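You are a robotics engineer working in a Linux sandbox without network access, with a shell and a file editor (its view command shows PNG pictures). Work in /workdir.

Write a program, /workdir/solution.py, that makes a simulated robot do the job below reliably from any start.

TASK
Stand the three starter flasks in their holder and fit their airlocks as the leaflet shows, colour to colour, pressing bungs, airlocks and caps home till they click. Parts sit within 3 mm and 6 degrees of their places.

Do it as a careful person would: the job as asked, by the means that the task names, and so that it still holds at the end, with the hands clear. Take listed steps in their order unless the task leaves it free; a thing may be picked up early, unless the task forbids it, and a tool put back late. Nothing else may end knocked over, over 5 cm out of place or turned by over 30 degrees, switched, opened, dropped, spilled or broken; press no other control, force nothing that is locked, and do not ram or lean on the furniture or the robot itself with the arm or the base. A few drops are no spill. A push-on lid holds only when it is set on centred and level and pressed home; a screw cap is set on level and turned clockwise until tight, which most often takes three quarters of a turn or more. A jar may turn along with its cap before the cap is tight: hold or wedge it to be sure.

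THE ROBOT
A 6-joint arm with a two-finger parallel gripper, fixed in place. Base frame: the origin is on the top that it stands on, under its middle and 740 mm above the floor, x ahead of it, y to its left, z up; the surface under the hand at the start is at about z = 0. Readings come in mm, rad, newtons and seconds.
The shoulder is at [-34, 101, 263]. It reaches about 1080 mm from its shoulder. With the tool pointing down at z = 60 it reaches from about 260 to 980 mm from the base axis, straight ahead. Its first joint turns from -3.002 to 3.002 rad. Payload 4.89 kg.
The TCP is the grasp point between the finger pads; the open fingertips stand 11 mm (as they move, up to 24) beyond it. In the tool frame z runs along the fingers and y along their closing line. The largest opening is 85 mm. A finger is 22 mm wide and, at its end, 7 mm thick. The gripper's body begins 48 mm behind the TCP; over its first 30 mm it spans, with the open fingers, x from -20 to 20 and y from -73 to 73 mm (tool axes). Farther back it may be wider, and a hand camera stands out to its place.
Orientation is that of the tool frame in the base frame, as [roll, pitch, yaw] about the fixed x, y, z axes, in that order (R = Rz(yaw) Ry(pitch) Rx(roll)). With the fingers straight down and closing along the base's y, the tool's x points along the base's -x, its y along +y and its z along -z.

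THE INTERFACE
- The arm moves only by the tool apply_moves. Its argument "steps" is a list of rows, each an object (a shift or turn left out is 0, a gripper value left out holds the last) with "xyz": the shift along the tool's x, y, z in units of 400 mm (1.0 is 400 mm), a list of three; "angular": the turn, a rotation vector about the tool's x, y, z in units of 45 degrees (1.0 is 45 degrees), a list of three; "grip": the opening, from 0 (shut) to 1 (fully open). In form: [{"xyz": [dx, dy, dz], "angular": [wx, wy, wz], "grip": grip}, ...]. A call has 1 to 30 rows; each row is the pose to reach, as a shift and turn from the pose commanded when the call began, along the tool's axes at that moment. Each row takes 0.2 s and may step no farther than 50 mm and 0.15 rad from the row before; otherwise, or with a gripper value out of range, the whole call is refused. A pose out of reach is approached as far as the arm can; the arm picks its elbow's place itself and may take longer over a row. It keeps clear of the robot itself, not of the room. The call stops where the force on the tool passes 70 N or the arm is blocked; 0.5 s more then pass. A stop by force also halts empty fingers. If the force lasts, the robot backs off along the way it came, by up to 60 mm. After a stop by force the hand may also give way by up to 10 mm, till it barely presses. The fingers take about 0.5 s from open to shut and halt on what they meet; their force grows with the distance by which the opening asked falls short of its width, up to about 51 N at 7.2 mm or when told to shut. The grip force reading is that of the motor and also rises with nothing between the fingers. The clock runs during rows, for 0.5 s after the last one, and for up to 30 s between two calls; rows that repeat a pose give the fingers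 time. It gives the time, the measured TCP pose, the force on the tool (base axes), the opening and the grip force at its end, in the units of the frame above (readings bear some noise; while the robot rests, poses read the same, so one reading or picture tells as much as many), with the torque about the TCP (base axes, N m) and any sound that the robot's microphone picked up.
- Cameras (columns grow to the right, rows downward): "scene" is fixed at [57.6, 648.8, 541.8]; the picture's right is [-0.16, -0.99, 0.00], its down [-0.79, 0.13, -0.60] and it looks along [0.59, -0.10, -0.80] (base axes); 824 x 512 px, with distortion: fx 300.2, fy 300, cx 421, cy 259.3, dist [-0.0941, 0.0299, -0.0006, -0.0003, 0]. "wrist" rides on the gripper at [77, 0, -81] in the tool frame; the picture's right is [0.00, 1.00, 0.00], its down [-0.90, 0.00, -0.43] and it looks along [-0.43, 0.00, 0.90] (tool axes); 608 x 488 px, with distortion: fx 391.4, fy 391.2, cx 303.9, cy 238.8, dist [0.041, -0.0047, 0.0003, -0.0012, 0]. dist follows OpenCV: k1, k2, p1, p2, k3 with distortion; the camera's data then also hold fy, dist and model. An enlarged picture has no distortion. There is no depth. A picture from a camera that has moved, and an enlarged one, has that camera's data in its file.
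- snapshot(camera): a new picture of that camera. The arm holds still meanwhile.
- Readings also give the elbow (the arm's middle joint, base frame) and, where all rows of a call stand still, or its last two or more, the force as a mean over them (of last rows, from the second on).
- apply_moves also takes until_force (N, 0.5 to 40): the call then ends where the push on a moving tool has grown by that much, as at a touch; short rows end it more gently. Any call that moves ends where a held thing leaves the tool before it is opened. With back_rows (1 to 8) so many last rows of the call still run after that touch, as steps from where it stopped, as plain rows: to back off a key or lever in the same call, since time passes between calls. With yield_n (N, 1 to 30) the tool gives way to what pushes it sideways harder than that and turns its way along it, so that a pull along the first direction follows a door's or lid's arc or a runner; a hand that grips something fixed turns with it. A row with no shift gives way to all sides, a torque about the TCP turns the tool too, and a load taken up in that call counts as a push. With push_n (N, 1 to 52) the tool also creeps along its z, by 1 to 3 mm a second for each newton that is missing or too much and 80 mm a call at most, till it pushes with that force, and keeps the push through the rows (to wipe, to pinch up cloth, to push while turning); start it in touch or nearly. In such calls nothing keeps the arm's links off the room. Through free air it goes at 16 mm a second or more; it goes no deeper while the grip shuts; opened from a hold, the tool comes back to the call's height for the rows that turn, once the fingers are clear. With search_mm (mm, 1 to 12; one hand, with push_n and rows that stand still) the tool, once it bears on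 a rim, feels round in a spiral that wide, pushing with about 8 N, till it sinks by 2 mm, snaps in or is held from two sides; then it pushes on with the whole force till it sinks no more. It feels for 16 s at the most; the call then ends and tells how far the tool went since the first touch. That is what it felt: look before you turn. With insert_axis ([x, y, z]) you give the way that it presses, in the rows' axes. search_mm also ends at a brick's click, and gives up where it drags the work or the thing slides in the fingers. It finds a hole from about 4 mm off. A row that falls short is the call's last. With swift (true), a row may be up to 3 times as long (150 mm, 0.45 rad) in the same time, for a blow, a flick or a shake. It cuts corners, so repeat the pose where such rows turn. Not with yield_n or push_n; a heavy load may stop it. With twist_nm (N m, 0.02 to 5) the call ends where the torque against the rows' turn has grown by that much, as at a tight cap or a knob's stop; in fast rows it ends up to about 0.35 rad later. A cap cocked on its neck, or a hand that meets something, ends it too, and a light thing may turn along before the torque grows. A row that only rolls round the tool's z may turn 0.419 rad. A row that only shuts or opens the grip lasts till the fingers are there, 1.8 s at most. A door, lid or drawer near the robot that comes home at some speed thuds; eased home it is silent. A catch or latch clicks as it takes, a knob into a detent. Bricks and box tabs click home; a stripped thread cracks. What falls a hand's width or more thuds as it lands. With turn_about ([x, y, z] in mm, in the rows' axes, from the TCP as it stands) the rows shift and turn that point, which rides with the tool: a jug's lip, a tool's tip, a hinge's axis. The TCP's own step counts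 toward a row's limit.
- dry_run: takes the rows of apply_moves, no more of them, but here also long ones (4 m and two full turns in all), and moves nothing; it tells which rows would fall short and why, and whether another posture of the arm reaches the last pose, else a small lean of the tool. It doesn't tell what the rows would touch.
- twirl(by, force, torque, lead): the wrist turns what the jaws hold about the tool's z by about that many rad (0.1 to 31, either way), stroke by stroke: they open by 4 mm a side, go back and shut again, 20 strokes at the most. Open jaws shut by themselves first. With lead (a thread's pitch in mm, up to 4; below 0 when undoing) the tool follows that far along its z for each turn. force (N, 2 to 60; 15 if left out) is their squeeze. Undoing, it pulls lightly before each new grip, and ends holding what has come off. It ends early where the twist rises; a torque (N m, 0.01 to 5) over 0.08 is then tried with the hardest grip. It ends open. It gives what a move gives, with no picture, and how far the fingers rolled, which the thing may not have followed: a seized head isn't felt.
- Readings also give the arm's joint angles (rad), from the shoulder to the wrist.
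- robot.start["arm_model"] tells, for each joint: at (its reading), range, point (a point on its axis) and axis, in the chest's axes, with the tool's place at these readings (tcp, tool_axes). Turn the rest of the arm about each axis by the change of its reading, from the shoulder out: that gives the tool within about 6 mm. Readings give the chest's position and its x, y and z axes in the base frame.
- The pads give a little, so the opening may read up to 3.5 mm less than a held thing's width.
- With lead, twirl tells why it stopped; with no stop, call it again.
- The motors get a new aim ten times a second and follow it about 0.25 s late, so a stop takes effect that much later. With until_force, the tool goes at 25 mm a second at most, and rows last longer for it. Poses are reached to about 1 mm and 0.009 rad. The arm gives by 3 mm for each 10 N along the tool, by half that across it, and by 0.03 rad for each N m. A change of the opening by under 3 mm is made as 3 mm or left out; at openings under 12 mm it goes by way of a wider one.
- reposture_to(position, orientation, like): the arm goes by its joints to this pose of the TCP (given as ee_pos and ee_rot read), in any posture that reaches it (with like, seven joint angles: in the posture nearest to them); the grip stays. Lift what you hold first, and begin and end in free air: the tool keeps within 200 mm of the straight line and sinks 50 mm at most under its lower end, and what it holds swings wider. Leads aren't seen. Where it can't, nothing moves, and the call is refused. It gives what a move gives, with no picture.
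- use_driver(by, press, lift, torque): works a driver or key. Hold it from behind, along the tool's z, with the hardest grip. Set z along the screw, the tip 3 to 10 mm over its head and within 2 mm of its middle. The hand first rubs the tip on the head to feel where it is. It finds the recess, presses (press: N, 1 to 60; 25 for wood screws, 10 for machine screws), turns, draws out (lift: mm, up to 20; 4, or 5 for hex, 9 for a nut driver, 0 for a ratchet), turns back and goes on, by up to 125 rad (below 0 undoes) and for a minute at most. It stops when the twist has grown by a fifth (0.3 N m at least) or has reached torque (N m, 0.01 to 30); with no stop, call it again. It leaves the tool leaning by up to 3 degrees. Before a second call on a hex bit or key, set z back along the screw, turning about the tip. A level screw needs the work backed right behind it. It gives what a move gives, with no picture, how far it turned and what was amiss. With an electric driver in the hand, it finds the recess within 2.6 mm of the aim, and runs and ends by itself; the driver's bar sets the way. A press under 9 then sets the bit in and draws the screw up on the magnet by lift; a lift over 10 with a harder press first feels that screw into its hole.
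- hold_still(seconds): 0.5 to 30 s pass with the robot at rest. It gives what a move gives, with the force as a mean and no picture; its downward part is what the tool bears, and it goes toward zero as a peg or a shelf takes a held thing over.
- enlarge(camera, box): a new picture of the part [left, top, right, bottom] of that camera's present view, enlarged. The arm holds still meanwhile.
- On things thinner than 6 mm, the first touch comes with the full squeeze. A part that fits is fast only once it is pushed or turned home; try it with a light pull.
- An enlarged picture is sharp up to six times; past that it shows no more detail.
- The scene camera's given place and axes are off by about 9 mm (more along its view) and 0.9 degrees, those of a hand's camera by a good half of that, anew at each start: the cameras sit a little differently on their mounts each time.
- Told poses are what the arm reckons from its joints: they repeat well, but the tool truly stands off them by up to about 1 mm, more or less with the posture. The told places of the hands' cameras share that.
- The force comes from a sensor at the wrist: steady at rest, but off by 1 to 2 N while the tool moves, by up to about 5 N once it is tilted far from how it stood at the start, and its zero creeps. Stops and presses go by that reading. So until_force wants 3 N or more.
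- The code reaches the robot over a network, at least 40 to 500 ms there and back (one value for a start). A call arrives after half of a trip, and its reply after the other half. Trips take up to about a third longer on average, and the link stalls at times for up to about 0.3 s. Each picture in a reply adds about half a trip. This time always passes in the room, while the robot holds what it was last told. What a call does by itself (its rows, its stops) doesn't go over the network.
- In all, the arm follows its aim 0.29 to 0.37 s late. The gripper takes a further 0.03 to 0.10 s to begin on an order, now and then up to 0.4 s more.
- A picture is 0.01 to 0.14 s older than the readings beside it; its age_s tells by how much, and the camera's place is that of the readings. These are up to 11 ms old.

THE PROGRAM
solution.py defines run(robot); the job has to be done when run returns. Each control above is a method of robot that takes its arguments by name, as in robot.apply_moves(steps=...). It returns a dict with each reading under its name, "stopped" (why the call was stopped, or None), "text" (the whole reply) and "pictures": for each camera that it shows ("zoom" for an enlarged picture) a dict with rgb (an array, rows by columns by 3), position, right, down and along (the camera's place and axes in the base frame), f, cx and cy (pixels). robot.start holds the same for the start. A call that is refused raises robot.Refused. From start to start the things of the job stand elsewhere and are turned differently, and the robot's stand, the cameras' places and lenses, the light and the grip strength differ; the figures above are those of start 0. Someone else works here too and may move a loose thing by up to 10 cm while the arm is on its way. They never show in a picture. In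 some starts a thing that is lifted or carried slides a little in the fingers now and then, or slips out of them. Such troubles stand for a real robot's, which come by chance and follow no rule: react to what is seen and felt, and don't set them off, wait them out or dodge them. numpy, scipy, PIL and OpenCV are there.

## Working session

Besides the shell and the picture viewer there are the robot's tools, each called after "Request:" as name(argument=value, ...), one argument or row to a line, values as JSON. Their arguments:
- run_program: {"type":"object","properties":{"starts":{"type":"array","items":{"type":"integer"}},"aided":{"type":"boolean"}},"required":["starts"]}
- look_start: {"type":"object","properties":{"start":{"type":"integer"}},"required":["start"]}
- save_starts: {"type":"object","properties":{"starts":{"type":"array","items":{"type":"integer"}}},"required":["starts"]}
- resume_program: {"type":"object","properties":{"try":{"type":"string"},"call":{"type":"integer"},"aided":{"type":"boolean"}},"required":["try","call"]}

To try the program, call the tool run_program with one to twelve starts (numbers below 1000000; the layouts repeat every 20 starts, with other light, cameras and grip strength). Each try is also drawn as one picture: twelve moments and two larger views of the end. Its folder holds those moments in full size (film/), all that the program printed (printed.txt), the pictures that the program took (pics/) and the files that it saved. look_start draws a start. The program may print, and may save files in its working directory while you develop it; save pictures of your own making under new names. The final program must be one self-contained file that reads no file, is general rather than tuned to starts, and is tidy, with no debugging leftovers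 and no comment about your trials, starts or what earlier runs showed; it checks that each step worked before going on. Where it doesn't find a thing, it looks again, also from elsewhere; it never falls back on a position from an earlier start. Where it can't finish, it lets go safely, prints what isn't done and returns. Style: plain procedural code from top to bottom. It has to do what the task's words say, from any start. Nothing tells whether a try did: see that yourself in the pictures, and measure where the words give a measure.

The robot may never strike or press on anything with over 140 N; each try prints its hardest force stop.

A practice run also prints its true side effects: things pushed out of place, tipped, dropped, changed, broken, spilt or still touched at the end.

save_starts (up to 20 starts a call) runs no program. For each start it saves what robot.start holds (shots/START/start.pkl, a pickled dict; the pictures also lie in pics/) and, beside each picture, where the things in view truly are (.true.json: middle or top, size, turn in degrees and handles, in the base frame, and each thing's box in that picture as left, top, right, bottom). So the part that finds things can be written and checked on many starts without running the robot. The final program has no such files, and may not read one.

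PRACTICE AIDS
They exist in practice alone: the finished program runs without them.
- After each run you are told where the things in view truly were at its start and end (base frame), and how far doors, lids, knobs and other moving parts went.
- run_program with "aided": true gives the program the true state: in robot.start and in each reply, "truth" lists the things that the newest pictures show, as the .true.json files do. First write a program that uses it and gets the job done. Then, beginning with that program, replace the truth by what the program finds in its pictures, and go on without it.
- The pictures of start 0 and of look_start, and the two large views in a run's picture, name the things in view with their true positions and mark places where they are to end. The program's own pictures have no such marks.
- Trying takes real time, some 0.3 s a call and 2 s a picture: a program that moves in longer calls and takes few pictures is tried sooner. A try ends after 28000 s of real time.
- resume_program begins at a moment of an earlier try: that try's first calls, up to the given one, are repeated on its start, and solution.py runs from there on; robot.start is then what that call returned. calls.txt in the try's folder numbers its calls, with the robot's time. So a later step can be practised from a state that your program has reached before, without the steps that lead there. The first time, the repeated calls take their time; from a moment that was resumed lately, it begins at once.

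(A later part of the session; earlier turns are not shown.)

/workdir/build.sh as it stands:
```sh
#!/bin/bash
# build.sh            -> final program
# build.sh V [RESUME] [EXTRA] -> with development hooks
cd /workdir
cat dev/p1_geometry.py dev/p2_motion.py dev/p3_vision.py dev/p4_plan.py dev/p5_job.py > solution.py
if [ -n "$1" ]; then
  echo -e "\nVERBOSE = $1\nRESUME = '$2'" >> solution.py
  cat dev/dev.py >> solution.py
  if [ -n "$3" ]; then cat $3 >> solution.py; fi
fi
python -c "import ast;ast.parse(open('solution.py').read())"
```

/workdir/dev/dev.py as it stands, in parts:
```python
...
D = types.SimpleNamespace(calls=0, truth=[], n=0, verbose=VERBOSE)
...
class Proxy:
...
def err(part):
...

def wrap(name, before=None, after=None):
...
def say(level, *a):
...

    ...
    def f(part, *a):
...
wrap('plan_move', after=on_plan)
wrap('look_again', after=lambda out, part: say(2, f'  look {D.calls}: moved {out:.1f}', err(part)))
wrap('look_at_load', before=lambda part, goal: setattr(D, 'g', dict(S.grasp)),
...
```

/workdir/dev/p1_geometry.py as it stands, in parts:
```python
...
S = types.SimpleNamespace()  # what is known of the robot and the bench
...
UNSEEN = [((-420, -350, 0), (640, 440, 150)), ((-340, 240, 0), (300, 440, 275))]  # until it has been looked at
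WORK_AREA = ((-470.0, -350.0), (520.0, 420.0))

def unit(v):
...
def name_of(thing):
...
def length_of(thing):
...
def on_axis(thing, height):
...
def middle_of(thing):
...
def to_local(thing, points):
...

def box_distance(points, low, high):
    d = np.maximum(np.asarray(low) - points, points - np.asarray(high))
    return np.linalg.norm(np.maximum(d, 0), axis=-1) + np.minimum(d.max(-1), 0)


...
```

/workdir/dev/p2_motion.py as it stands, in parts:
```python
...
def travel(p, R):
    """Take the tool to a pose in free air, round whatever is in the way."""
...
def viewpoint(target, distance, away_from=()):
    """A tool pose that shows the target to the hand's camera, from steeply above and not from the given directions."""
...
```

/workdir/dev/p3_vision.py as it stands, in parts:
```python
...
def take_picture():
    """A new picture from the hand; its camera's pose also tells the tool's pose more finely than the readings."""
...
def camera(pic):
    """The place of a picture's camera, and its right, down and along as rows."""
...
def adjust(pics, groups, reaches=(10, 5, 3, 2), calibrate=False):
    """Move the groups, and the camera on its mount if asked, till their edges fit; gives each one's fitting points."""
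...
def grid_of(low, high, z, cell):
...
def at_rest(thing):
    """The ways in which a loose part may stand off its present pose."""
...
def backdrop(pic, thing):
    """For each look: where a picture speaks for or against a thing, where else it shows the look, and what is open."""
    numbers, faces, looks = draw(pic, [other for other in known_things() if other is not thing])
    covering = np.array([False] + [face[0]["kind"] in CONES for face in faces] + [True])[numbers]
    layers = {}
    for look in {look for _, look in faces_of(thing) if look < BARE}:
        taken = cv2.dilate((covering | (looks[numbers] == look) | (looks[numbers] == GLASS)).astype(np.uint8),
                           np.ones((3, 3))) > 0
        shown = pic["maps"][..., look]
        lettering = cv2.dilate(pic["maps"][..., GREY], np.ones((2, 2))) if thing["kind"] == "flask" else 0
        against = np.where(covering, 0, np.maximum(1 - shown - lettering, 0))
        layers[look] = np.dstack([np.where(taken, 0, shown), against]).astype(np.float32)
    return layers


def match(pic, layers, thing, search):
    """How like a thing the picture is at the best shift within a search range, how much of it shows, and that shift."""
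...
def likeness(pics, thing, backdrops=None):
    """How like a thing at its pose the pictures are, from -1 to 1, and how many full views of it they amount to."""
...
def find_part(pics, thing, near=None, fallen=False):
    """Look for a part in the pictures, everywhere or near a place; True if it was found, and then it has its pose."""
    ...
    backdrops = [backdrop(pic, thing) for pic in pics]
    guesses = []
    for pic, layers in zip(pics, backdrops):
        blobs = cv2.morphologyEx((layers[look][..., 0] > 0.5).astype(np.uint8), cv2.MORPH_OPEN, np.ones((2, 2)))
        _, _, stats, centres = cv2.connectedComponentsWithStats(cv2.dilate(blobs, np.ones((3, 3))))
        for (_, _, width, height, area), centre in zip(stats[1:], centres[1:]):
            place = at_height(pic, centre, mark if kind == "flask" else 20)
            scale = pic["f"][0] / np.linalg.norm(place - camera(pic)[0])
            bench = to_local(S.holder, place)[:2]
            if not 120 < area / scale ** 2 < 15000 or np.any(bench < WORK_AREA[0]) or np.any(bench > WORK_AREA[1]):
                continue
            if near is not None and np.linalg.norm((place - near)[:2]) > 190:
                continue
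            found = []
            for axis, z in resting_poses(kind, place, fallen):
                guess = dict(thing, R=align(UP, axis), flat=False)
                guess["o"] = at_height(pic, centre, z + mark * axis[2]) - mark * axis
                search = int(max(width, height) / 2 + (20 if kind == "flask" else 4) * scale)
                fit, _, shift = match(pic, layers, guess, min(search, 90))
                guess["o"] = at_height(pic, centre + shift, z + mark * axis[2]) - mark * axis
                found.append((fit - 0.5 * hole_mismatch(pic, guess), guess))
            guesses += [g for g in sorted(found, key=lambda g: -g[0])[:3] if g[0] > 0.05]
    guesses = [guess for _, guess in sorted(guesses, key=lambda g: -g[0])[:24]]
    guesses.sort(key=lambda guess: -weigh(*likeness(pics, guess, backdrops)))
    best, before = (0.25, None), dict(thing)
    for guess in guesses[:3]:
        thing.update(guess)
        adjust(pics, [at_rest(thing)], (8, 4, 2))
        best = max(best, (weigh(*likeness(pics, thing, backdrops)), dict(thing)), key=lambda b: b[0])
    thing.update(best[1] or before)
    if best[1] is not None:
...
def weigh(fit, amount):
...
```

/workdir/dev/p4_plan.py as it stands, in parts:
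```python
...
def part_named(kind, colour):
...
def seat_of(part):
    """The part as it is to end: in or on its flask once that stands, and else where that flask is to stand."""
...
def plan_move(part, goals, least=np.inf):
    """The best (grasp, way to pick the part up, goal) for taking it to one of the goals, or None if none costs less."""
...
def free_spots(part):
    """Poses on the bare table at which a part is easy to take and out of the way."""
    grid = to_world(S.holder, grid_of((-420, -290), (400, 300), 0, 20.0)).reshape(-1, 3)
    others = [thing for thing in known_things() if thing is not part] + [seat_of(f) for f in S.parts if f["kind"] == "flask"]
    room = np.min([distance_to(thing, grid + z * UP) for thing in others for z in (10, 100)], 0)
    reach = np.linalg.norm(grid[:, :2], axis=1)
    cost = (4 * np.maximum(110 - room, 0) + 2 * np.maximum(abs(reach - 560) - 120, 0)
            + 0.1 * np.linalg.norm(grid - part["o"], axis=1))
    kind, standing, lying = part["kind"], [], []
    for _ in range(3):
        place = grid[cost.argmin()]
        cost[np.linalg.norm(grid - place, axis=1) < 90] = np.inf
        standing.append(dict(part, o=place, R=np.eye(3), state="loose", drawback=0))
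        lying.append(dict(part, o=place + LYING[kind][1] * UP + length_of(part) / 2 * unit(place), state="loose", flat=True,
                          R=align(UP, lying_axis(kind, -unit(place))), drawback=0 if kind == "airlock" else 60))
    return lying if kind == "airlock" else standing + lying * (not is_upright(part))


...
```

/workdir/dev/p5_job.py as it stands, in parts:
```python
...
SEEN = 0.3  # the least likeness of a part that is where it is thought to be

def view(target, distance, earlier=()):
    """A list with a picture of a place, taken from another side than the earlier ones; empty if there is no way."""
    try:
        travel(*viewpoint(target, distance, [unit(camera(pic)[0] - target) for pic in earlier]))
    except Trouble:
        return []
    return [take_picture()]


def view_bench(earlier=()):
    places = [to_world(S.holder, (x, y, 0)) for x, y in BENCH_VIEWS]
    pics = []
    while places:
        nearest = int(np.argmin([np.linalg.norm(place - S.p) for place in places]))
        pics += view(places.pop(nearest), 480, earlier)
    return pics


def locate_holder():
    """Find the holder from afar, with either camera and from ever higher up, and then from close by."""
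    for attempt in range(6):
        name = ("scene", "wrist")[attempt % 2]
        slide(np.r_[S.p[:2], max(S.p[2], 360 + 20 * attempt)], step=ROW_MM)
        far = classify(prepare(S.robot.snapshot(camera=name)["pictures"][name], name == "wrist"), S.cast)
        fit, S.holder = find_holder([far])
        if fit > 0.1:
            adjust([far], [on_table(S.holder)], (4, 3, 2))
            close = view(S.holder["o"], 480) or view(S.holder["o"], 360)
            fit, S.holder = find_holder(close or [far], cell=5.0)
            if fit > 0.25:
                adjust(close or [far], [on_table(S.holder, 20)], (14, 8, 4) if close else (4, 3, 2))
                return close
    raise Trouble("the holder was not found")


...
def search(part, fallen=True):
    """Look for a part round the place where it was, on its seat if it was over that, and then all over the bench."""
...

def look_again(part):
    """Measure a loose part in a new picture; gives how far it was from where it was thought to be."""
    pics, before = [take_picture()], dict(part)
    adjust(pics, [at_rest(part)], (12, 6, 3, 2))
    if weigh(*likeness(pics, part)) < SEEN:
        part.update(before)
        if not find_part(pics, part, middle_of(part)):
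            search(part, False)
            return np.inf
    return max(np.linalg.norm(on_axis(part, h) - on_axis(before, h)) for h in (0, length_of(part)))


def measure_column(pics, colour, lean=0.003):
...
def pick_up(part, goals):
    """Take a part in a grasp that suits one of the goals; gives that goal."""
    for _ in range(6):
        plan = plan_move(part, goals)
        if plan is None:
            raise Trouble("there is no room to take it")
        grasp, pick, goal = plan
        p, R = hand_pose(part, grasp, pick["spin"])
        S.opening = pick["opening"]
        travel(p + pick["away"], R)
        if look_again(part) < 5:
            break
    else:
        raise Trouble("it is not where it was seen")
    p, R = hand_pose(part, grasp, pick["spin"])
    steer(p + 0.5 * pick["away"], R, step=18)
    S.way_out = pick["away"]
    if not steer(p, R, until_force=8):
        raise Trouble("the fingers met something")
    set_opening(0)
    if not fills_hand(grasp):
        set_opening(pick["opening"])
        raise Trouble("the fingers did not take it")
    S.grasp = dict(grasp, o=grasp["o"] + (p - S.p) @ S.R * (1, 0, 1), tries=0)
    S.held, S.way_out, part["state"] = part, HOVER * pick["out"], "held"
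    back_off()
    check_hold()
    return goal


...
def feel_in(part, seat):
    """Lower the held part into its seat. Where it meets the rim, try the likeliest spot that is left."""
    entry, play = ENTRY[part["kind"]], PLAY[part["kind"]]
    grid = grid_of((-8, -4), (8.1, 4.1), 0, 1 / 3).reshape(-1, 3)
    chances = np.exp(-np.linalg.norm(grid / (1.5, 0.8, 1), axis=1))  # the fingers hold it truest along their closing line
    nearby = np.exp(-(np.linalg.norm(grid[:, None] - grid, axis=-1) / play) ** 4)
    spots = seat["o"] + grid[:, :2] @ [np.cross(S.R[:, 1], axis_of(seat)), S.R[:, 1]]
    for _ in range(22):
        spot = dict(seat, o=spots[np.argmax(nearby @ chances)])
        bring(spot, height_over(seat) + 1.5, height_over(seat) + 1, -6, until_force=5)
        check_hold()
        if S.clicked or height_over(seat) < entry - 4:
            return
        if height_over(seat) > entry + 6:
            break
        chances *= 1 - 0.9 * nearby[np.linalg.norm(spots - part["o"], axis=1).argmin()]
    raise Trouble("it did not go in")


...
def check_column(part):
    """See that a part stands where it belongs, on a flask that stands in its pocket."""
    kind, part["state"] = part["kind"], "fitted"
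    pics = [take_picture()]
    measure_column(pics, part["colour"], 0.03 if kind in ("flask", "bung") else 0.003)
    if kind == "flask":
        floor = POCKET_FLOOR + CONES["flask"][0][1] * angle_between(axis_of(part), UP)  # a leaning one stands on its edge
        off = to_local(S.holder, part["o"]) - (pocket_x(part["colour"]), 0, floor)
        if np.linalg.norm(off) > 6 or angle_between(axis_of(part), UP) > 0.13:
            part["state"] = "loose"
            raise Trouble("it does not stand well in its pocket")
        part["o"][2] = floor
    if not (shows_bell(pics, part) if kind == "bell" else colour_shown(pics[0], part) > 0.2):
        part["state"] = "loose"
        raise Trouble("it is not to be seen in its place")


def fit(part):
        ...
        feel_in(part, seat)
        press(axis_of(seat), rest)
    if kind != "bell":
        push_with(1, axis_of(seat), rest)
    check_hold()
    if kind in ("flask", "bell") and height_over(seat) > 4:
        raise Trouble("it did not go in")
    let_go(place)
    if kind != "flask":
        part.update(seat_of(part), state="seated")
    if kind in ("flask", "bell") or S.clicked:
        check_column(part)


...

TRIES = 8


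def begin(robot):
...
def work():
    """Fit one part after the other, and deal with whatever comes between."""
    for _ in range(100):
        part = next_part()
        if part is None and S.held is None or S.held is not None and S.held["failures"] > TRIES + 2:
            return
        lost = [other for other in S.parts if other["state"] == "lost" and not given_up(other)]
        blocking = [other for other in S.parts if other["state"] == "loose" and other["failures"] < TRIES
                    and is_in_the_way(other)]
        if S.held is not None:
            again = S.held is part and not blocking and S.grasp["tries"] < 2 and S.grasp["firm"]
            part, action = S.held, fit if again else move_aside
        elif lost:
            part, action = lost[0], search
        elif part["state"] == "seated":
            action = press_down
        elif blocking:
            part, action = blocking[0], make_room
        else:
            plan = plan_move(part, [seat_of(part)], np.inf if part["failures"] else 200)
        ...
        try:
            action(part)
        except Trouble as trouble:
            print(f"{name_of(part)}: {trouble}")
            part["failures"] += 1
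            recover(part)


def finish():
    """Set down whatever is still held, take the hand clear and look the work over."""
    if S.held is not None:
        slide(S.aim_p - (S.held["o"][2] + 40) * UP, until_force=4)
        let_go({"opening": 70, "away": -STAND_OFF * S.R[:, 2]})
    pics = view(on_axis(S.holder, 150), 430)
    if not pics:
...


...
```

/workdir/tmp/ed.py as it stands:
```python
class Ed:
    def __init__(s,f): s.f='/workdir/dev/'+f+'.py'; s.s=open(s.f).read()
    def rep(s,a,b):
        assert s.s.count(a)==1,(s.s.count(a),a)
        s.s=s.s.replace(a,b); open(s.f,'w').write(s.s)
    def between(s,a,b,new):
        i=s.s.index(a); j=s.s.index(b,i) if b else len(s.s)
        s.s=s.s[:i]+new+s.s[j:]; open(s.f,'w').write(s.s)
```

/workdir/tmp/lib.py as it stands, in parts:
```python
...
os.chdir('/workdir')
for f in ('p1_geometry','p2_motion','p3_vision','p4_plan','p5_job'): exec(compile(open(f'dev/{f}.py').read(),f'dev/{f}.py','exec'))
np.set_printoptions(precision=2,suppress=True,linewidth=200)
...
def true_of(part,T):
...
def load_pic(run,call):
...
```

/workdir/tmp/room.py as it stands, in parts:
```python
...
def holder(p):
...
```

```bash
cd /workdir && python - <<'EOF'
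exec(open('tmp/ed.py').read())
e=Ed('p5_job')
e.between('def view(target','def view_bench','''def view(target, distance, earlier=()):
    """A list with a picture of a place, taken from another side than the earlier ones; empty if there is no way."""
    sides = [unit(camera(pic)[0] - target) for pic in earlier]
    for nearness in (1, 0.8):
        try:
            travel(*viewpoint(target, nearness * distance, sides))
        except Trouble:
            continue
        return [take_picture()]
    return []


''')
e.rep('close = view(S.holder["o"], 480) or view(S.holder["o"], 360)','close = view(S.holder["o"], 480)')
e.rep('''def look_again(part):
    """Measure a loose part in a new picture; gives how far it was from where it was thought to be."""
    pics, before = [take_picture()], dict(part)
    adjust(pics, [at_rest(part)], (12, 6, 3, 2))
    if weigh(*likeness(pics, part)) < SEEN:
        part.update(before)
        if not find_part(pics, part, middle_of(part)):
            search(part, False)
            return np.inf
    return max(np.linalg.norm(on_axis(part, h) - on_axis(before, h)) for h in (0, length_of(part)))
''','''def look_again(part, sightings=1):
    """See in a new picture whether a loose part is still where it was seen, and else find it anew.

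    The more often it was seen there, the less likeness it takes to believe that."""
    pics, before = [take_picture()], dict(part)

    def has_stayed():
        return all(np.linalg.norm(on_axis(part, h) - on_axis(before, h)) < 5 for h in (0, length_of(part)))

    adjust(pics, [at_rest(part)], (12, 6, 3, 2))
    if weigh(*likeness(pics, part)) < SEEN - 0.12 * sightings * has_stayed():
        part.update(before)
        if not find_part(pics, part, middle_of(part)):
            search(part, False)
            return False
    return has_stayed()
''')
e.rep('''    for _ in range(6):
        plan = plan_move(part, goals)''','''    for sightings in range(1, 7):
        plan = plan_move(part, goals)''')
e.rep('if look_again(part) < 5:','if look_again(part, sightings):')
e=Ed('p3_vision')
e.rep('''        against = np.where(covering, 0, np.maximum(1 - shown - lettering, 0))
''','''        against = np.where(covering, 0, np.maximum(1 - shown - lettering, 0))
        against = against * (0.55 if thing["kind"] == "bell" else 1)  # its shaded side takes on the table's colour
''')
e.rep('''            bench = to_local(S.holder, place)[:2]
            if not 120 < area / scale ** 2 < 15000 or np.any(bench < WORK_AREA[0]) or np.any(bench > WORK_AREA[1]):
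                continue
''','''            if not 120 < area / scale ** 2 < 15000 or not is_on_bench(place):
                continue
''')
e.rep('''            guesses += [g for g in sorted(found, key=lambda g: -g[0])[:3] if g[0] > 0.05]
''','''            guesses += [(fit, guess) for fit, guess in sorted(found, key=lambda g: -g[0])[:3]
                        if fit > 0.05 and is_on_bench(middle_of(guess))]
''')
e=Ed('p1_geometry')
e.rep('WORK_AREA = ((-470.0, -350.0), (520.0, 420.0))','WORK_AREA = ((-470.0, -345.0), (530.0, 430.0))')
e.rep('''def box_distance(''','''def is_on_bench(place):
    return bool(np.all((to_local(S.holder, place)[:2] > WORK_AREA[0]) & (to_local(S.holder, place)[:2] < WORK_AREA[1])))


def box_distance(''')
e=Ed('p4_plan')
e.rep('grid_of((-420, -290), (400, 300), 0, 20.0)','grid_of((-400, -240), (400, 300), 0, 20.0)')
e=Ed('dev')
e.rep("wrap('look_again', after=lambda out, part: say(2, f'  look {D.calls}: moved {out:.1f}', err(part)))","wrap('look_again', after=lambda out, part, *a: say(2, f'  look {D.calls}: moved {0 if out else 99}', err(part)))")
EOF
for r in runs/060_* runs/051_*; do echo $r; grep -v '^    ' $r/full.txt | grep -E 'done.*flask' | cut -c1-150; done
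```

```text
runs/060_start41
  done NO CLICK [red flask est [ 866.8 -257.    76.6] tilt 0.9 err [-1.2 -0.   0.6] true tilt 0 z [6.0, 146.0]]
  done NO CLICK [yellow flask est [ 755.8 -258.2   78.3] tilt 4.0 err [-0.2 -0.2 -0.7] true tilt 5 z [5.0, 152.0]]
runs/060_start44
  done NO CLICK [red flask est [ 867.2 -257.2   76.4] tilt 0.6 err [-0.8 -0.2  0.4] true tilt 0 z [6.0, 146.0]]
  done NO CLICK [yellow flask est [ 757.  -258.5   77.7] tilt 2.9 err [ 0.   0.5 -1.3] true tilt 5 z [5.0, 153.0]]
runs/060_start46
  done NO CLICK [blue flask est [141.1 648.1  76.6] tilt 0.9 err [-0.9  0.1  0.6] true tilt 0 z [6.0, 146.0]]
  done NO CLICK [yellow flask est [138.6 543.8  78.4] tilt 4.2 err [-1.4 -0.2 -0.6] true tilt 5 z [4.0, 153.0]]
runs/060_start47
  done NO CLICK [blue flask est [143.4 648.5  76.1] tilt 0.2 err [0.4 0.5 0.1] true tilt 0 z [6.0, 146.0]]
  done NO CLICK [yellow flask est [140.3 543.1  78.5] tilt 4.4 err [-0.7  0.1 -0.5] true tilt 5 z [4.0, 153.0]]
runs/060_start49
  done NO CLICK [red flask est [ 968.7 -257.1   76.2] tilt 0.3 err [ 0.7 -0.1  0.2] true tilt 0 z [6.0, 146.0]]
  done NO CLICK [yellow flask est [ 857.9 -258.2   76.4] tilt 0.7 err [ 0.9  0.8 -2.6] true tilt 5 z [4.0, 154.0]]
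runs/060_start53
  done NO CLICK [blue flask est [ 597.4 -193.5   76.3] tilt 0.5 err [-0.6 -0.5  0.3] true tilt 0 z [6.0, 146.0]]
  done NO CLICK [yellow flask est [ 493.  -192.3   77.2] tilt 2.0 err [-1.  -1.3 -0.8] true tilt 5 z [4.0, 153.0]]
runs/060_start55
  done NO CLICK [blue flask est [243.7 648.2  76.1] tilt 0.2 err [0.7 0.2 0.1] true tilt 0 z [6.0, 146.0]]
  done NO CLICK [yellow flask est [241.1 543.3  77.9] tilt 3.2 err [ 0.1  0.3 -0.1] true tilt 4 z [4.0, 153.0]]
runs/060_start58
  done NO CLICK [blue flask est [142.4 597.5  76.4] tilt 0.7 err [ 0.4 -0.5  0.4] true tilt 0 z [6.0, 146.0]]
  done NO CLICK [yellow flask est [140.9 493.5  77.7] tilt 2.9 err [-0.1  0.5 -0.3] true tilt 4 z [4.0, 153.0]]
runs/051_start40
  done NO CLICK [blue flask est [191.1 598.   76.2] tilt 0.3 err [ 0.1 -0.   0.2] true tilt 0 z [6.0, 146.0]]
  done NO CLICK [yellow flask est [188.3 493.9  78.8] tilt 4.9 err [-0.7 -0.1  0.8] true tilt 4 z [5.0, 152.0]]
  done NO CLICK [red flask est [192.  381.1  76.3] tilt 0.6 err [0.  0.1 0.3] true tilt 0 z [6.0, 146.0]]
runs/051_start41
  done NO CLICK [red flask est [ 867.9 -255.    76.7] tilt 1.1 err [-1.1 -0.   0.7] true tilt 0 z [6.0, 146.0]]
  done NO CLICK [yellow flask est [ 755.6 -258.6   78.8] tilt 4.9 err [-0.4  0.4 -0.2] true tilt 5 z [5.0, 152.0]]
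  done NO CLICK [blue flask est [ 650.9 -256.7   76.2] tilt 0.3 err [-0.1  0.3  0.2] true tilt 0 z [6.0, 146.0]]
runs/051_start43
  done NO CLICK [blue flask est [191.4 598.8  76.7] tilt 1.2 err [-0.6  0.8  0.7] true tilt 0 z [6.0, 146.0]]
  done NO CLICK [yellow flask est [190.3 493.4  78.5] tilt 4.3 err [ 0.3  0.4 -0.5] true tilt 5 z [5.0, 152.0]]
  done NO CLICK [red flask est [193.6 381.9  76.3] tilt 0.4 err [ 0.6 -0.1  0.3] true tilt 0 z [6.0, 146.0]]
runs/051_start44
  done NO CLICK [red flask est [ 868.2 -256.8   76.2] tilt 0.4 err [0.2 0.2 0.2] true tilt 0 z [6.0, 146.0]]
  done NO CLICK [yellow flask est [ 756.4 -258.9   78.5] tilt 4.4 err [-0.6  0.1 -0.5] true tilt 5 z [4.0, 153.0]]
  done NO CLICK [blue flask est [ 651.6 -257.    76.2] tilt 0.3 err [ 0.6 -0.   0.2] true tilt 0 z [6.0, 146.0]]
runs/051_start45
  done NO CLICK [blue flask est [143.4 647.4  76.2] tilt 0.2 err [-0.6 -0.6  0.2] true tilt 0 z [6.0, 146.0]]
  done NO CLICK [yellow flask est [141.9 543.9  78.2] tilt 3.8 err [-0.1 -0.1  0.2] true tilt 5 z [5.0, 152.0]]
  done NO CLICK [red flask est [144.2 430.4  76.3] tilt 0.4 err [ 0.2 -0.6  0.3] true tilt 0 z [6.0, 146.0]]
runs/051_start46
  done NO CLICK [blue flask est [141.5 648.4  76.3] tilt 0.5 err [-0.5  0.4  0.3] true tilt 0 z [6.0, 146.0]]
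  done NO CLICK [yellow flask est [139.4 542.5  77.7] tilt 2.9 err [ 0.4 -0.5 -1.3] true tilt 6 z [4.0, 154.0]]
runs/051_start48
  done NO CLICK [blue flask est [242.  647.9  76.5] tilt 0.7 err [ 1.  -0.1  0.5] true tilt 0 z [6.0, 146.0]]
  done NO CLICK [yellow flask est [239.1 543.8  78.6] tilt 4.5 err [0.1 0.8 0.6] true tilt 5 z [5.0, 152.0]]
  done NO CLICK [red flask est [243.3 431.7  76.2] tilt 0.3 err [0.3 0.7 0.2] true tilt 0 z [6.0, 146.0]]
runs/051_start50
  done NO CLICK [blue flask est [143.7 647.5  76.8] tilt 1.3 err [0.7 0.5 0.8] true tilt 0 z [6.0, 146.0]]
  done NO CLICK [yellow flask est [141.8 543.6  78.3] tilt 4.0 err [0.8 0.6 0.3] true tilt 5 z [5.0, 152.0]]
  done NO CLICK [red flask est [145.  431.3  76.1] tilt 0.1 err [1.  0.3 0.1] true tilt 0 z [6.0, 146.0]]
runs/051_start53
  done NO CLICK [blue flask est [ 597.  -193.1   76.3] tilt 0.5 err [-1.  -0.1  0.3] true tilt 0 z [6.0, 146.0]]
  done NO CLICK [yellow flask est [ 493.  -191.9   78.4] tilt 4.1 err [-1.  -0.9 -0.6] true tilt 6 z [4.0, 154.0]]
  done NO CLICK [red flask est [ 381.3 -193.5   76.5] tilt 0.8 err [-0.7  0.5  0.5] true tilt 0 z [6.0, 146.0]]
runs/051_start55
  done NO CLICK [blue flask est [243.1 647.3  76.2] tilt 0.2 err [0.1 0.3 0.2] true tilt 0 z [6.0, 146.0]]
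  done NO CLICK [yellow flask est [240.8 543.3  78.5] tilt 4.4 err [-0.2  0.3  0.5] true tilt 5 z [4.0, 153.0]]
  done NO CLICK [red flask est [243.5 431.7  76.4] tilt 0.6 err [ 0.5 -0.3  0.4] true tilt 0 z [6.0, 146.0]]
runs/051_start58
  done NO CLICK [blue flask est [144.1 596.7  77.1] tilt 1.8 err [ 1.1 -0.3  1.1] true tilt 0 z [6.0, 146.0]]
  done NO CLICK [yellow flask est [140.9 493.2  78.8] tilt 4.8 err [-0.1  0.2 -0.2] true tilt 5 z [4.0, 153.0]]
  done NO CLICK [red flask est [144.9 381.2  76.2] tilt 0.4 err [0.9 0.2 0.2] true tilt 0 z [6.0, 146.0]]
runs/051_start59
  done NO CLICK [blue flask est [193.1 648.1  76.7] tilt 1.1 err [0.1 0.1 0.7] true tilt 0 z [6.0, 146.0]]
  done NO CLICK [yellow flask est [190.4 543.8  78.6] tilt 4.5 err [-0.6  0.8 -0.4] true tilt 5 z [4.0, 153.0]]
  done NO CLICK [red flask est [193.7 431.   76.1] tilt 0.2 err [-0.3 -0.   0.1] true tilt 0 z [6.0, 146.0]]
```

```bash
cd /workdir && cat > tmp/t54.py <<'EOF'
exec(open('/workdir/tmp/lib.py').read())
import glob,re
E={}
for run in sorted(glob.glob('runs/051_*')+glob.glob('runs/043_*')):
    run=run[5:]
    lines=[l for l in open(f'runs/{run}/full.txt') if not l.startswith('    ')]
    ps=sorted(int(f[-8:-4]) for f in glob.glob(f'runs/{run}/log/p*.pkl'))
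    fits=[(m.group(1),m.group(2),int(m.group(3))) for l in lines if (m:=re.match(r'== \w+ (?:\w+ )?(flask|bung|airlock|bell|cap) (\w+) call (\d+)',l))]
    for i,(k,c,call) in enumerate(fits[:-1]):
        if k!='flask': continue
        pc=max(p for p in ps if p<=fits[i+1][2])
        bj=[j for j,f in enumerate(fits[:-1]) if f[:2]==('bung',c)]
        if not bj: continue
        pb=max(p for p in ps if p<=fits[bj[-1]+1][2])
        _,Tb=load_pic(run,pb)
        tb=true_of(part_named('bung',c),Tb)
        pic,T=load_pic(run,pc)
        part=part_named('flask',c)
        if part['state']!='fitted' or tb is None or tb['centre'][2]<135: continue
        hand=dict(part); part['state']='loose'; prior=seat_of(part); part['state']='fitted'
        res={}
        def e(): return ((on_axis(part,136)-tb['centre'])@S.holder['R'])[:2]
        measure_column([pic],c,0.03); res['hand+0.03']=e()
        for lean in (0,0.004,0.008,0.015,0.03):
            part.update(o=prior['o'].copy(),R=prior['R'].copy())
            if lean: measure_column([pic],c,lean)
            res[f'prior+{lean}']=e()
        for n,v in res.items(): E.setdefault((c=='yellow',n),[]).append(v)
for k,v in E.items():
    v=np.array(v); print(k,len(v),'mean',v.mean(0),'rms',np.sqrt((v**2).sum(1).mean()).round(2),'max',np.linalg.norm(v,axis=1).max().round(1))
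EOF
python tmp/t54.py
```

```text
(False, 'hand+0.03') 42 mean [-0.09  0.18] rms 1.45 max 3.7
(False, 'prior+0') 42 mean [ 0.1  -0.01] rms 0.94 max 2.0
(False, 'prior+0.004') 42 mean [-0.04  0.06] rms 0.87 max 1.7
(False, 'prior+0.008') 42 mean [-0.05  0.11] rms 0.95 max 1.9
(False, 'prior+0.015') 42 mean [-0.1   0.14] rms 1.06 max 2.6
(False, 'prior+0.03') 42 mean [-0.12  0.14] rms 1.11 max 2.5
(True, 'hand+0.03') 22 mean [-0.32 -0.42] rms 1.63 max 4.8
(True, 'prior+0') 22 mean [-0.9   0.64] rms 1.88 max 5.0
(True, 'prior+0.004') 22 mean [0.02 0.37] rms 1.23 max 2.3
(True, 'prior+0.008') 22 mean [0.17 0.29] rms 1.24 max 2.3
(True, 'prior+0.015') 22 mean [0.3  0.25] rms 1.36 max 2.6
(True, 'prior+0.03') 22 mean [0.35 0.22] rms 1.46 max 2.7
```

```bash
cd /workdir && python - <<'EOF'
exec(open('tmp/ed.py').read())
e=Ed('p5_job')
e.rep('''    if kind != "flask":
        part.update(seat_of(part), state="seated")
''','''    part.update(seat_of(part), state="seated")
''')
e.rep('''0.03 if kind in ("flask", "bung") else 0.003)''','''{"flask": 0.008, "bung": 0.02}.get(kind, 0.003))''')
EOF
awk '/== fit yellow cap/{f=1} f' runs/051_start55/full.txt | cut -c1-230 | head -70
```

```text
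== fit yellow cap yellow call 273 t 491.1 cpu 58
  plan yellow cap: lean 24 lowest 1.5 cost 6+3 open 59.0 away [24.7 14.2 63.9]
    274 t495.2 n10  p [192.3 793.5  89.6] off [-0.3 -0.6 -0.6] F [ 1.3 -1.9  0.2] T [0.22, 0.12, -0.16] w 58.8  
  look 275: moved 1.4 [yellow cap est [165.4 779.4   6. ] tilt 0.0 err [ 1.4  1.4 -0. ] true tilt 0 z [0.0, 12.0]]
    276 t496.8 n2  p [180.  787.2  58.8] off [-0.4 -0.8 -0.5] F [ 0.7 -2.1  0. ] T [0.25, 0.04, -0.15] w 58.8  
    277 t499.1 n2 {'until_force': 8} p [168.4 780.9  26.1] off [-0.5 -1.  -0.7] F [ 0.7 -1.2  0.2] T [0.15, 0.05, -0.11] w 58.8  
    278 t501.3 n1  p [168.6 781.   26.4] off [-0.3 -0.9 -0.4] F [ 0.5 -1.1  0.4] T [0.14, 0.01, -0.1] w 40.4  
    279 t502.8 n3  p [168.6 781.1  72.3] off [-0.3 -0.8 -0.5] F [ 0.2 -1.  -0.9] T [0.07, 0.03, -0.08] w 40.4 h [165.5 779.3  45.9]  
    280 t505.9 n11  p [237.4 559.7 289.2] off [ 0.   0.2 -0.2] F [ 0.6 -0.6 -0.3] T [0.03, 0.07, -0.07] w 40.4 h [235.3 556.4 262.9]  
  load 281: shift [-1.6 -0.1  0.7] turn [ 0.  0. -0.] [yellow cap est [234.1 556.9 268.4] tilt 4.3 err [ 0.1  0.9 -0.6] true tilt 4 z [261.0, 277.0]] [yellow airlock est [238.4 551.7 179.3] tilt 4.4 err [0.4 0.7 0.3] true tilt 4 z
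    282 t507.7 n2  p [239.7 557.9 258.1] off [ 0.4 -0.2 -0. ] F [ 0.4 -1.6 -0.2] T [0.2, 0.03, -0.11] w 40.4 h [236.2 553.7 231.8]  
    283 t509.7 n4 {'until_force': 5} p [240.2 558.5 251.2] off [0. 0. 0.] F [ 1.2 -1.5 -0.6] T [0.15, 0.15, -0.13] w 40.4 h [236.4 554.4 224.9]  stopped in row 4: the force on the tool changed by as much a
    284 t511.3 n3 {'until_force': 5} p [240.8 559.5 251.7] off [0. 0. 0.] F [ 1.2 -1.9  0.4] T [0.17, 0.07, -0.14] w 40.4 h [237.1 555.3 225.4]  stopped in row 3: the force on the tool changed by as much a
    285 t512.9 n3 {'until_force': 5} p [239.4 558.6 251.4] off [0. 0. 0.] F [ 0.3 -1.9 -0.8] T [0.19, 0.05, -0.12] w 40.4 h [235.9 554.3 225.1]  stopped in row 3: the force on the tool changed by as much a
    286 t514.5 n3 {'until_force': 5} p [241.2 559.5 252.2] off [0. 0. 0.] F [ 0.7 -1.9  0. ] T [0.15, 0.09, -0.13] w 40.4 h [237.5 555.5 225.9]  stopped in row 3: the force on the tool changed by as much a
    287 t516.2 n3 {'until_force': 5} p [238.5 558.  251.9] off [0. 0. 0.] F [ 0.9 -1.4 -0.3] T [0.16, 0.1, -0.12] w 40.4 h [235.  553.7 225.6]  stopped in row 3: the force on the tool changed by as much a
    288 t517.8 n3 {'until_force': 5} p [239.  560.4 252.4] off [0. 0. 0.] F [ 1.2 -1.1  0.6] T [0.15, 0.12, -0.12] w 40.4 h [235.3 556.2 226.1]  stopped in row 3: the force on the tool changed by as much a
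    289 t519.5 n3 {'until_force': 5} p [241.  557.3 251.9] off [0. 0. 0.] F [ 0.2 -1.7 -0.3] T [0.21, 0.01, -0.13] w 40.4 h [237.3 553.4 225.6]  stopped in row 3: the force on the tool changed by as much a
    290 t521.1 n3 {'until_force': 5} p [242.2 560.  251.9] off [0. 0. 0.] F [ 0.6 -1.2 -0.2] T [0.13, 0.11, -0.12] w 40.4 h [238.7 555.7 225.6]  stopped in row 3: the force on the tool changed by as much a
    291 t522.7 n3 {'until_force': 5} p [238.3 559.  252.5] off [0. 0. 0.] F [ 1.3 -2.5  1. ] T [0.26, 0.11, -0.19] w 40.4 h [234.6 554.8 226.2]  stopped in row 3: the force on the tool changed by as much a
    292 t524.4 n3 {'until_force': 5} p [237.3 557.3 251.6] off [0. 0. 0.] F [ 1.1 -2.5 -0.2] T [0.23, 0.1, -0.16] w 40.4 h [233.7 553.2 225.3]  stopped in row 3: the force on the tool changed by as much a
    293 t526.0 n3 {'until_force': 5} p [240.9 561.1 252.3] off [0. 0. 0.] F [ 0.7 -1.2  0.7] T [0.11, 0.07, -0.12] w 40.4 h [237.3 557.  226. ]  stopped in row 3: the force on the tool changed by as much a
    294 t527.6 n3 {'until_force': 5} p [241.3 558.5 251.7] off [0. 0. 0.] F [ 0.8 -0.9  1. ] T [0.13, 0.1, -0.13] w 40.4 h [237.7 554.4 225.4]  stopped in row 3: the force on the tool changed by as much a
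    295 t529.2 n3 {'until_force': 5} p [239.3 556.8 250.7] off [0. 0. 0.] F [ 1.2 -2.3  0.6] T [0.23, 0.09, -0.14] w 40.4 h [235.5 552.8 224.4]  stopped in row 3: the force on the tool changed by as much a
    296 t530.9 n3 {'until_force': 5} p [242.7 561.1 252. ] off [0. 0. 0.] F [ 0.1 -1.6  1.2] T [0.2, -0.04, -0.13] w 40.4 h [239.2 556.9 225.7]  stopped in row 3: the force on the tool changed by as much a
    297 t532.5 n3 {'until_force': 5} p [243.  559.  251.7] off [0. 0. 0.] F [ 0.7 -1.7  0.8] T [0.2, 0.07, -0.13] w 40.4 h [239.4 554.9 225.4]  stopped in row 3: the force on the tool changed by as much a
    298 t534.0 n3 {'until_force': 5} p [239.9 559.4 251.8] off [0. 0. 0.] F [ 1.6 -1.7  0. ] T [0.1, 0.14, -0.11] w 40.4 h [236.4 555.2 225.5]  stopped in row 3: the force on the tool changed by as much a
    299 t535.6 n3 {'until_force': 5} p [236.5 558.9 252.5] off [0. 0. 0.] F [ 1.7 -2.1  0.1] T [0.19, 0.14, -0.16] w 40.4 h [232.8 554.9 226.2]  stopped in row 3: the force on the tool changed by as much a
    300 t537.3 n3 {'until_force': 5} p [237.5 556.2 250.5] off [0. 0. 0.] F [ 0.4 -0.9 -0.1] T [0.09, 0.1, -0.11] w 40.4 h [233.8 551.8 224.3]  stopped in row 3: the force on the tool changed by as much a
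    301 t539.0 n3 {'until_force': 5} p [244.2 560.3 251.7] off [0. 0. 0.] F [ 1.  -1.5  0.6] T [0.18, 0.12, -0.14] w 40.4 h [240.6 556.2 225.4]  stopped in row 3: the force on the tool changed by as much a
    302 t540.7 n3 {'until_force': 5} p [236.  556.7 251.6] off [0. 0. 0.] F [ 0.9 -2.1  0.4] T [0.23, 0.02, -0.13] w 40.4 h [232.2 552.7 225.3]  stopped in row 3: the force on the tool changed by as much a
    303 t542.4 n3 {'until_force': 5} p [240.4 560.7 252.1] off [0. 0. 0.] F [ 1.  -2.2  1.1] T [0.17, 0.02, -0.13] w 40.4 h [236.8 556.5 225.8]  stopped in row 3: the force on the tool changed by as much a
    304 t544.0 n3 {'until_force': 5} p [241.6 558.2 251.5] off [0. 0. 0.] F [ 0.1 -1.   0.9] T [0.15, 0.06, -0.11] w 40.4 h [238.  554.1 225.2]  stopped in row 3: the force on the tool changed by as much a
  RECOVER yellow cap 304 [241.6 558.2 251.5] 40.4
    305 t545.5 n3  p [239.4 560.7 297.8] off [-0.3 -0.4  0.4] F [ 1.1 -1.6 -0.4] T [0.17, 0.13, -0.15] w 40.4 h [235.8 556.6 271.5]  
== fit yellow cap yellow call 305 t 545.5 cpu 59
    306 t546.6 n1  p [238.5 561.3 289.5] off [0.  0.  0.2] F [ 0.3 -2.3  0.1] T [0.3, -0.01, -0.14] w 40.4 h [234.9 557.2 263.2]  
  load 307: shift [-0.4  0.1 -0.2] turn [-0.  -4.6  0. ] [yellow cap est [235.1 558.5 269.1] tilt 6.0 err [0.1 1.5 0.1] true tilt 6 z [260.0, 278.0]] [yellow airlock est [235.9 549.9 179.5] tilt 4.3 err [0.9 1.9 0.5] true tilt 4 z
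    308 t548.4 n2  p [235.2 555.3 258.2] off [0.2 0.1 0.2] F [ 0.3 -0.9  0.2] T [0.13, 0.0, -0.07] w 40.4 h [233.  552.  231.8]  
    309 t550.3 n4 {'until_force': 5} p [235.7 555.9 252.6] off [0. 0. 0.] F [ 0.2 -1.   0.8] T [0.14, 0.0, -0.07] w 40.4 h [233.5 552.7 226.2]  stopped in row 4: the force on the tool changed by as much a
    310 t552.0 n3 {'until_force': 5} p [234.9 555.3 251.6] off [0. 0. 0.] F [ 0.7 -2.1 -0.7] T [0.18, 0.03, -0.09] w 40.4 h [232.8 552.  225.2]  stopped in row 3: the force on the tool changed by as much a
    311 t553.5 n3 {'until_force': 5} p [236.6 556.4 252.3] off [0. 0. 0.] F [-0.2 -0.7  0.6] T [0.07, -0.03, -0.07] w 40.4 h [234.5 553.1 225.9]  stopped in row 3: the force on the tool changed by as much a
    312 t555.2 n3 {'until_force': 5} p [234.4 555.1 251.3] off [0. 0. 0.] F [ 0.4 -2.1  0.1] T [0.23, -0.02, -0.09] w 40.4 h [232.3 551.8 224.9]  stopped in row 3: the force on the tool changed by as much a
    313 t556.8 n3 {'until_force': 5} p [237.5 556.5 252.1] off [0. 0. 0.] F [ 0.4 -1.   0.7] T [0.15, 0.0, -0.1] w 40.4 h [235.4 553.2 225.7]  stopped in row 3: the force on the tool changed by as much a
    314 t558.4 n3 {'until_force': 5} p [235.2 557.6 252.6] off [0. 0. 0.] F [ 0.9 -1.6  1. ] T [0.22, 0.07, -0.12] w 40.4 h [233.  554.3 226.2]  stopped in row 3: the force on the tool changed by as much a
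    315 t560.3 n3 {'until_force': 5} p [236.9 554.8 245.4] off [0. 0. 0.] F [ 0.8 -1.   2.2] T [0.27, 0.07, -0.13] w 40.4 h [234.8 551.5 219. ]  stopped in row 3: the force on the tool changed by as much a
    316 t561.4 n1  p [236.5 554.5 245.3] off [-0.3  0.   2.1] F [ 0.7 -0.7  5. ] T [0.31, 0.07, -0.12] w 40.4 h [234.4 551.3 218.9]  
    317 t562.5 n1  p [236.2 554.4 244.7] off [-0.3  0.5  5.5] F [ 0.4 -0.9 14.2] T [0.3, 0.04, -0.1] w 40.4 h [234.1 551.3 218.3]  
    318 t563.6 n1  p [236.6 554.5 243.9] off [0.2 1.2 8.1] F [ 0.4  0.4 20.8] T [0.27, 0.17, -0.14] w 40.4 h [234.5 551.4 217.5] snap 
    319 t564.7 n1  p [236.6 554.4 243.9] off [-0.7  0.1  0.7] F [-0.2  1.4  3.5] T [0.43, 0.1, -0.16] w 40.4 h [234.5 551.3 217.5]  
    320 t566.4 n1  p [236.5 554.4 243.9] off [-0.8  0.1  0.7] F [ 1.5 -2.2  0.2] T [0.28, 0.16, -0.14] w 59.6  
    321 t568.3 n5  p [259.4 571.1 306.3] off [-0.4 -0.6 -0.9] F [ 0.6 -2.  -0.8] T [0.24, 0.07, -0.13] w 59.6  
  done clicked [yellow cap est [234.5 552.7 223.4] tilt 4.3 err [0.5 0.7 0.4] true tilt 4 z [215.0, 231.0]]
  plan red cap: lean -12 lowest 1.5 cost 3+2 open 59.0 away [-14.6  -0.   68.5]
== fit red cap red call 322 t 568.3 cpu 60
  plan red cap: lean -12 lowest 1.5 cost 3+2 open 59.0 away [-14.6  -0.   68.5]
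    323 t572.4 n11  p [ 95.6 622.8  94.2] off [-0.6 -0.9  0.2] F [-0.2 -0.5  0.5] T [0.08, 0.0, 0.03] w 59.6  
  look 324: moved 0.0 [red cap est [109.5 623.8   6. ] tilt 0.0 err [ 0.5  0.8 -0. ] true tilt 0 z [0.0, 12.0]]
    325 t574.1 n2  p [103.  623.1  60.1] off [-0.7 -1.   0. ] F [-0.4 -0.8  0.5] T [0.12, -0.03, 0.03] w 59.6  
    326 t576.4 n2 {'until_force': 8} p [110.4 623.3  25.1] off [-1.1 -1.4 -0.4] F [-0.1 -1.8  0.2] T [0.24, 0.0, 0.07] w 59.6  
    327 t577.9 n1  p [110.6 623.7  25.2] off [-0.9 -1.  -0.3] F [-0.1 -1.8  0.6] T [0.24, 0.01, 0.06] w 40.4  
    328 t579.4 n3  p [110.9 623.4  70.9] off [-0.6 -1.3 -0.6] F [-0.6 -1.2  0.2] T [0.15, -0.07, 0.02] w 40.4 h [109.8 623.4  45.7]  
    329 t582.5 n11  p [244.4 430.8 285.8] off [-0.2 -0.9 -0.4] F [-0.3 -1.5  0.6] T [0.2, -0.03, 0.04] w 40.4 h [243.6 431.5 260.6]  
  load 330: shift [-1.5 -0.   0.8] turn [ 0.   0.1 -0. ] [red cap est [243.2 433.  265.5] tilt 0.3 err [ 0.2  1.  -1.5] true tilt 0 z [261.0, 273.0]] [red airlock est [243.7 432.5 177. ] tilt 0.1 err [ 0.7  0.5 -0. ] true tilt 0 z
    331 t584.3 n2  p [245.1 430.5 255.5] off [ 0.  -0.5 -0.2] F [ 0.9 -1.2  0.7] T [0.18, 0.15, 0.01] w 40.4 h [243.4 432.1 229.2]  
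    332 t586.3 n4 {'until_force': 5} p [245.2 430.1 247.8] off [0. 0. 0.] F [ 0.1 -0.9  0.7] T [0.13, 0.02, 0.01] w 40.4 h [243.3 431.8 221.5]  stopped in row 4: the force on the tool changed by as much a
    333 t587.9 n3 {'until_force': 5} p [245.2 431.  248.4] off [0. 0. 0.] F [ 0.4 -1.   0.9] T [0.09, 0.14, -0.01] w 40.4 h [243.4 432.7 222.1]  stopped in row 3: the force on the tool changed by as much a
    334 t589.5 n3 {'until_force': 5} p [246.9 430.  249.6] off [0. 0. 0.] F [ 0.2 -0.8  1.3] T [0.11, 0.01, 0.01] w 40.4 h [245.2 431.6 223.3]  stopped in row 3: the force on the tool changed by as much a
    335 t591.1 n3 {'until_force': 5} p [244.2 431.8 248.6] off [0. 0. 0.] F [-0.2 -1.3  0.5] T [0.2, 0.0, 0.04] w 40.4 h [242.4 433.5 222.3]  stopped in row 3: the force on the tool changed by as much a
    336 t592.7 n3 {'until_force': 5} p [246.1 431.3 249.3] off [0. 0. 0.] F [ 0.3 -1.9  0.2] T [0.27, 0.03, 0.03] w 40.4 h [244.4 432.9 223. ]  stopped in row 3: the force on the tool changed by as much a
```

```bash
cd /workdir && cat > tmp/t55.py <<'EOF'
import glob,re,sys,collections
P=collections.defaultdict(list)
for pat in sys.argv[1:]:
  for run in sorted(glob.glob(f'runs/{pat}_*')):
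    cur=None
    for l in open(run+'/full.txt'):
        m=re.match(r'== (\w+) (?:\w+ )?(flask|bung|airlock|bell|cap) (\w+) call',l)
        if m:
            if cur and cur[0] in('bung','airlock','cap'): P[cur[0],cur[1]=='yellow'].append(n)
            cur=(m.group(2),m.group(3)) if m.group(1)=='fit' else None; n=0
        if "{'until_force': 5}" in l: n+=1
    if cur and cur[0] in('bung','airlock','cap'): P[cur[0],cur[1]=='yellow'].append(n)
for k in sorted(P): print(k,sorted(P[k]))
EOF
python tmp/t55.py 051 043
```

```text
('airlock', False) [0, 1, 1, 1, 1, 1, 1, 1, 1, 1, 1, 1, 1, 1, 1, 1, 1, 1, 1, 1, 1, 1, 1, 1, 1, 2, 2, 2, 3, 3, 3, 3, 3, 4, 4, 4, 4, 5, 5, 5, 7, 11]
('airlock', True) [1, 1, 1, 1, 1, 1, 1, 1, 1, 1, 1, 1, 1, 1, 1, 1, 1, 1, 1, 2, 5, 6]
('bung', False) [0, 1, 1, 1, 1, 1, 1, 1, 1, 1, 1, 1, 1, 1, 1, 1, 1, 1, 1, 1, 1, 1, 1, 1, 1, 1, 1, 1, 1, 1, 1, 1, 1, 1, 1, 1, 1, 1, 1, 1, 1, 1, 1]
('bung', True) [0, 0, 1, 1, 1, 1, 1, 1, 1, 1, 1, 1, 1, 1, 1, 1, 1, 1, 1, 1, 1, 1, 4, 5]
('cap', False) [1, 1, 1, 1, 1, 1, 1, 1, 1, 1, 1, 1, 1, 1, 1, 1, 1, 1, 1, 1, 1, 1, 1, 1, 1, 1, 1, 2, 2, 3, 3, 3, 3, 3, 3, 4, 5, 5, 7, 8, 10]
('cap', True) [1, 1, 1, 1, 1, 1, 1, 1, 1, 1, 1, 1, 1, 1, 1, 1, 1, 1, 2, 2, 3, 7, 22]
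```

```bash
cd /workdir && python - <<'EOF'
exec(open('tmp/ed.py').read())
e=Ed('p5_job')
e.rep('    for _ in range(22):','    for _ in range(12):')
e.rep('S.grasp["tries"] < 2 and','S.grasp["tries"] < 3 and')
e.rep('''        except Trouble as trouble:
            print(f"{name_of(part)}: {trouble}")''','''        except FAULTS as trouble:
            print(f"{name_of(part)}: {trouble}")''')
e.rep('''TRIES = 8
''','''TRIES = 8
FAULTS = (Trouble, ValueError, cv2.error)  # a measurement can also fail for want of anything to measure
''')
e.rep('''        work()
        finish()
    except Trouble as trouble:
        print(f"Stopped: {trouble}.")
''','''        work()
    except FAULTS as trouble:
        print(f"Stopped: {trouble}.")
    if S.parts:
        finish()
''')
EOF
./build.sh 0 && python tmp/t52.py 051_start41 051_start53 | cut -c1-150; cat tmp/t34.py
```

```text
runs/051_start41 est [ 50.48 133.95  21.  ] (np.float32(0.9219974), np.float32(4.0814047))
runs/051_start41 est [ 406.78 -404.17   21.  ] (np.float32(0.75020427), np.float32(0.72030634))
runs/051_start41 est [ 186.95 -113.57   21.  ] (np.float32(0.6663327), np.float32(5.898282))
 at [ 406.78 -404.17   21.  ] (np.float32(0.75020427), np.float32(0.72030634)) [[0.0, 0.0], [0.0, 0.0], [0.0, 0.0], [0.0, 0.0], [0.0, 0.0], [0.0, 0.0]
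 at [ -39.   -105.45   21.  ] (np.float32(0.62297064), np.float32(6.1454706)) [[0.6299999952316284, 0.8700000047683716], [0.8799999952316284, 0.949999
runs/051_start53 est [ 92.68 134.2   21.  ] (np.float32(0.88249755), np.float32(6.358591))
runs/051_start53 est [362.23  28.37  21.  ] (np.float32(0.76419425), np.float32(2.3880794))
runs/051_start53 est [-488.45   93.08   21.  ] (np.float32(0.6387476), np.float32(0.40290943))
 at [-488.45   93.08   21.  ] (np.float32(0.6387476), np.float32(0.40290943)) [[0.0, 0.0], [0.0, 0.0], [0.0, 0.0], [0.0, 0.0], [-0.0, -0.0], [0.639999
 at [371.68 -80.52  21.  ] (np.float32(0.61290103), np.float32(0.37145376)) [[0.6100000143051147, 0.3700000047683716], [0.0, 0.0], [0.0, 0.0], [0.0, 0
# planning-only survey from the scene picture
exec(open('/workdir/tmp/lib.py').read())
from multiprocessing import Pool
H=pickle.load(open('tmp/holders.pkl','rb'))
class R0:
    Refused=Exception
def one(n):
    cv2.setNumThreads(1)
    r=R0(); r.start=pickle.load(open(f'shots/{n}/start.pkl','rb')); begin(r)
    far=classify(prepare(r.start['pictures']['scene'],False),S.cast)
    fit,S.holder=find_holder([far]); adjust([far], [on_table(S.holder)], (4, 3, 2))
    xy,yaw=H[n%20]; yaw=np.round(yaw/(np.pi/2))*np.pi/2
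    if n%20==4: xy=np.array([760,-255])
    true=new_thing('holder',None,np.r_[xy[:2],0],turn(yaw*UP))
    out=f"{n} fit {fit:.2f} d{np.linalg.norm(S.holder['o']-true['o']):.0f} a{np.degrees(angle_between(S.holder['R'][:,0],level(yaw))):.1f}"
    gaps=[]
    def gap(q): gaps.append((440-55-to_local(true, SHOULDER + (UPPER_ARM, 0, 188, 0) @ arm_axes(q)[0])[:,1]).min())
    S.aim_p=np.r_[S.p[:2], max(S.p[2], 360)]; S.p=S.aim_p
    q=joints_for(S.aim_p,S.aim_R); gap(q[None])
    if not in_range(q): out+=' RANGE'+str(q)
    def go(t,d,away=()):
        try: p,R=viewpoint(t,d,away)
        except Trouble: return 'NOVIEW'
        route=find_route(joints_for(S.aim_p,S.aim_R),joints_for(p,R))
        if route is None: return 'NOROUTE'
        for a,b in zip(route,route[1:]): gap(np.linspace(a,b,30))
        S.aim_p=S.p=p; S.aim_R=S.R=R
        c=p+R@S.camera_place
        return f'{len(route)}/{np.degrees(angle_between(c-t,UP)):.0f}'
    out+=' '+go(S.holder['o'],480)
    S.doubt=15; S.holder=true
    for x,y in BENCH_VIEWS: out+=' '+go(to_world(S.holder,(x,y,0)),480)
    out+=' '+go(S.holder['o'],340)+f' gap {min(gaps):.0f}'
    return out if 'NO' in out or 'RANGE' in out or min(gaps)<11 or fit<0.35 or np.linalg.norm(S.holder['o']-true['o'])>30 else None
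with Pool(2) as p:
    for r in p.map(one,list(map(int,sys.argv[1:])) or range(100)):
        if r: print(r)
```

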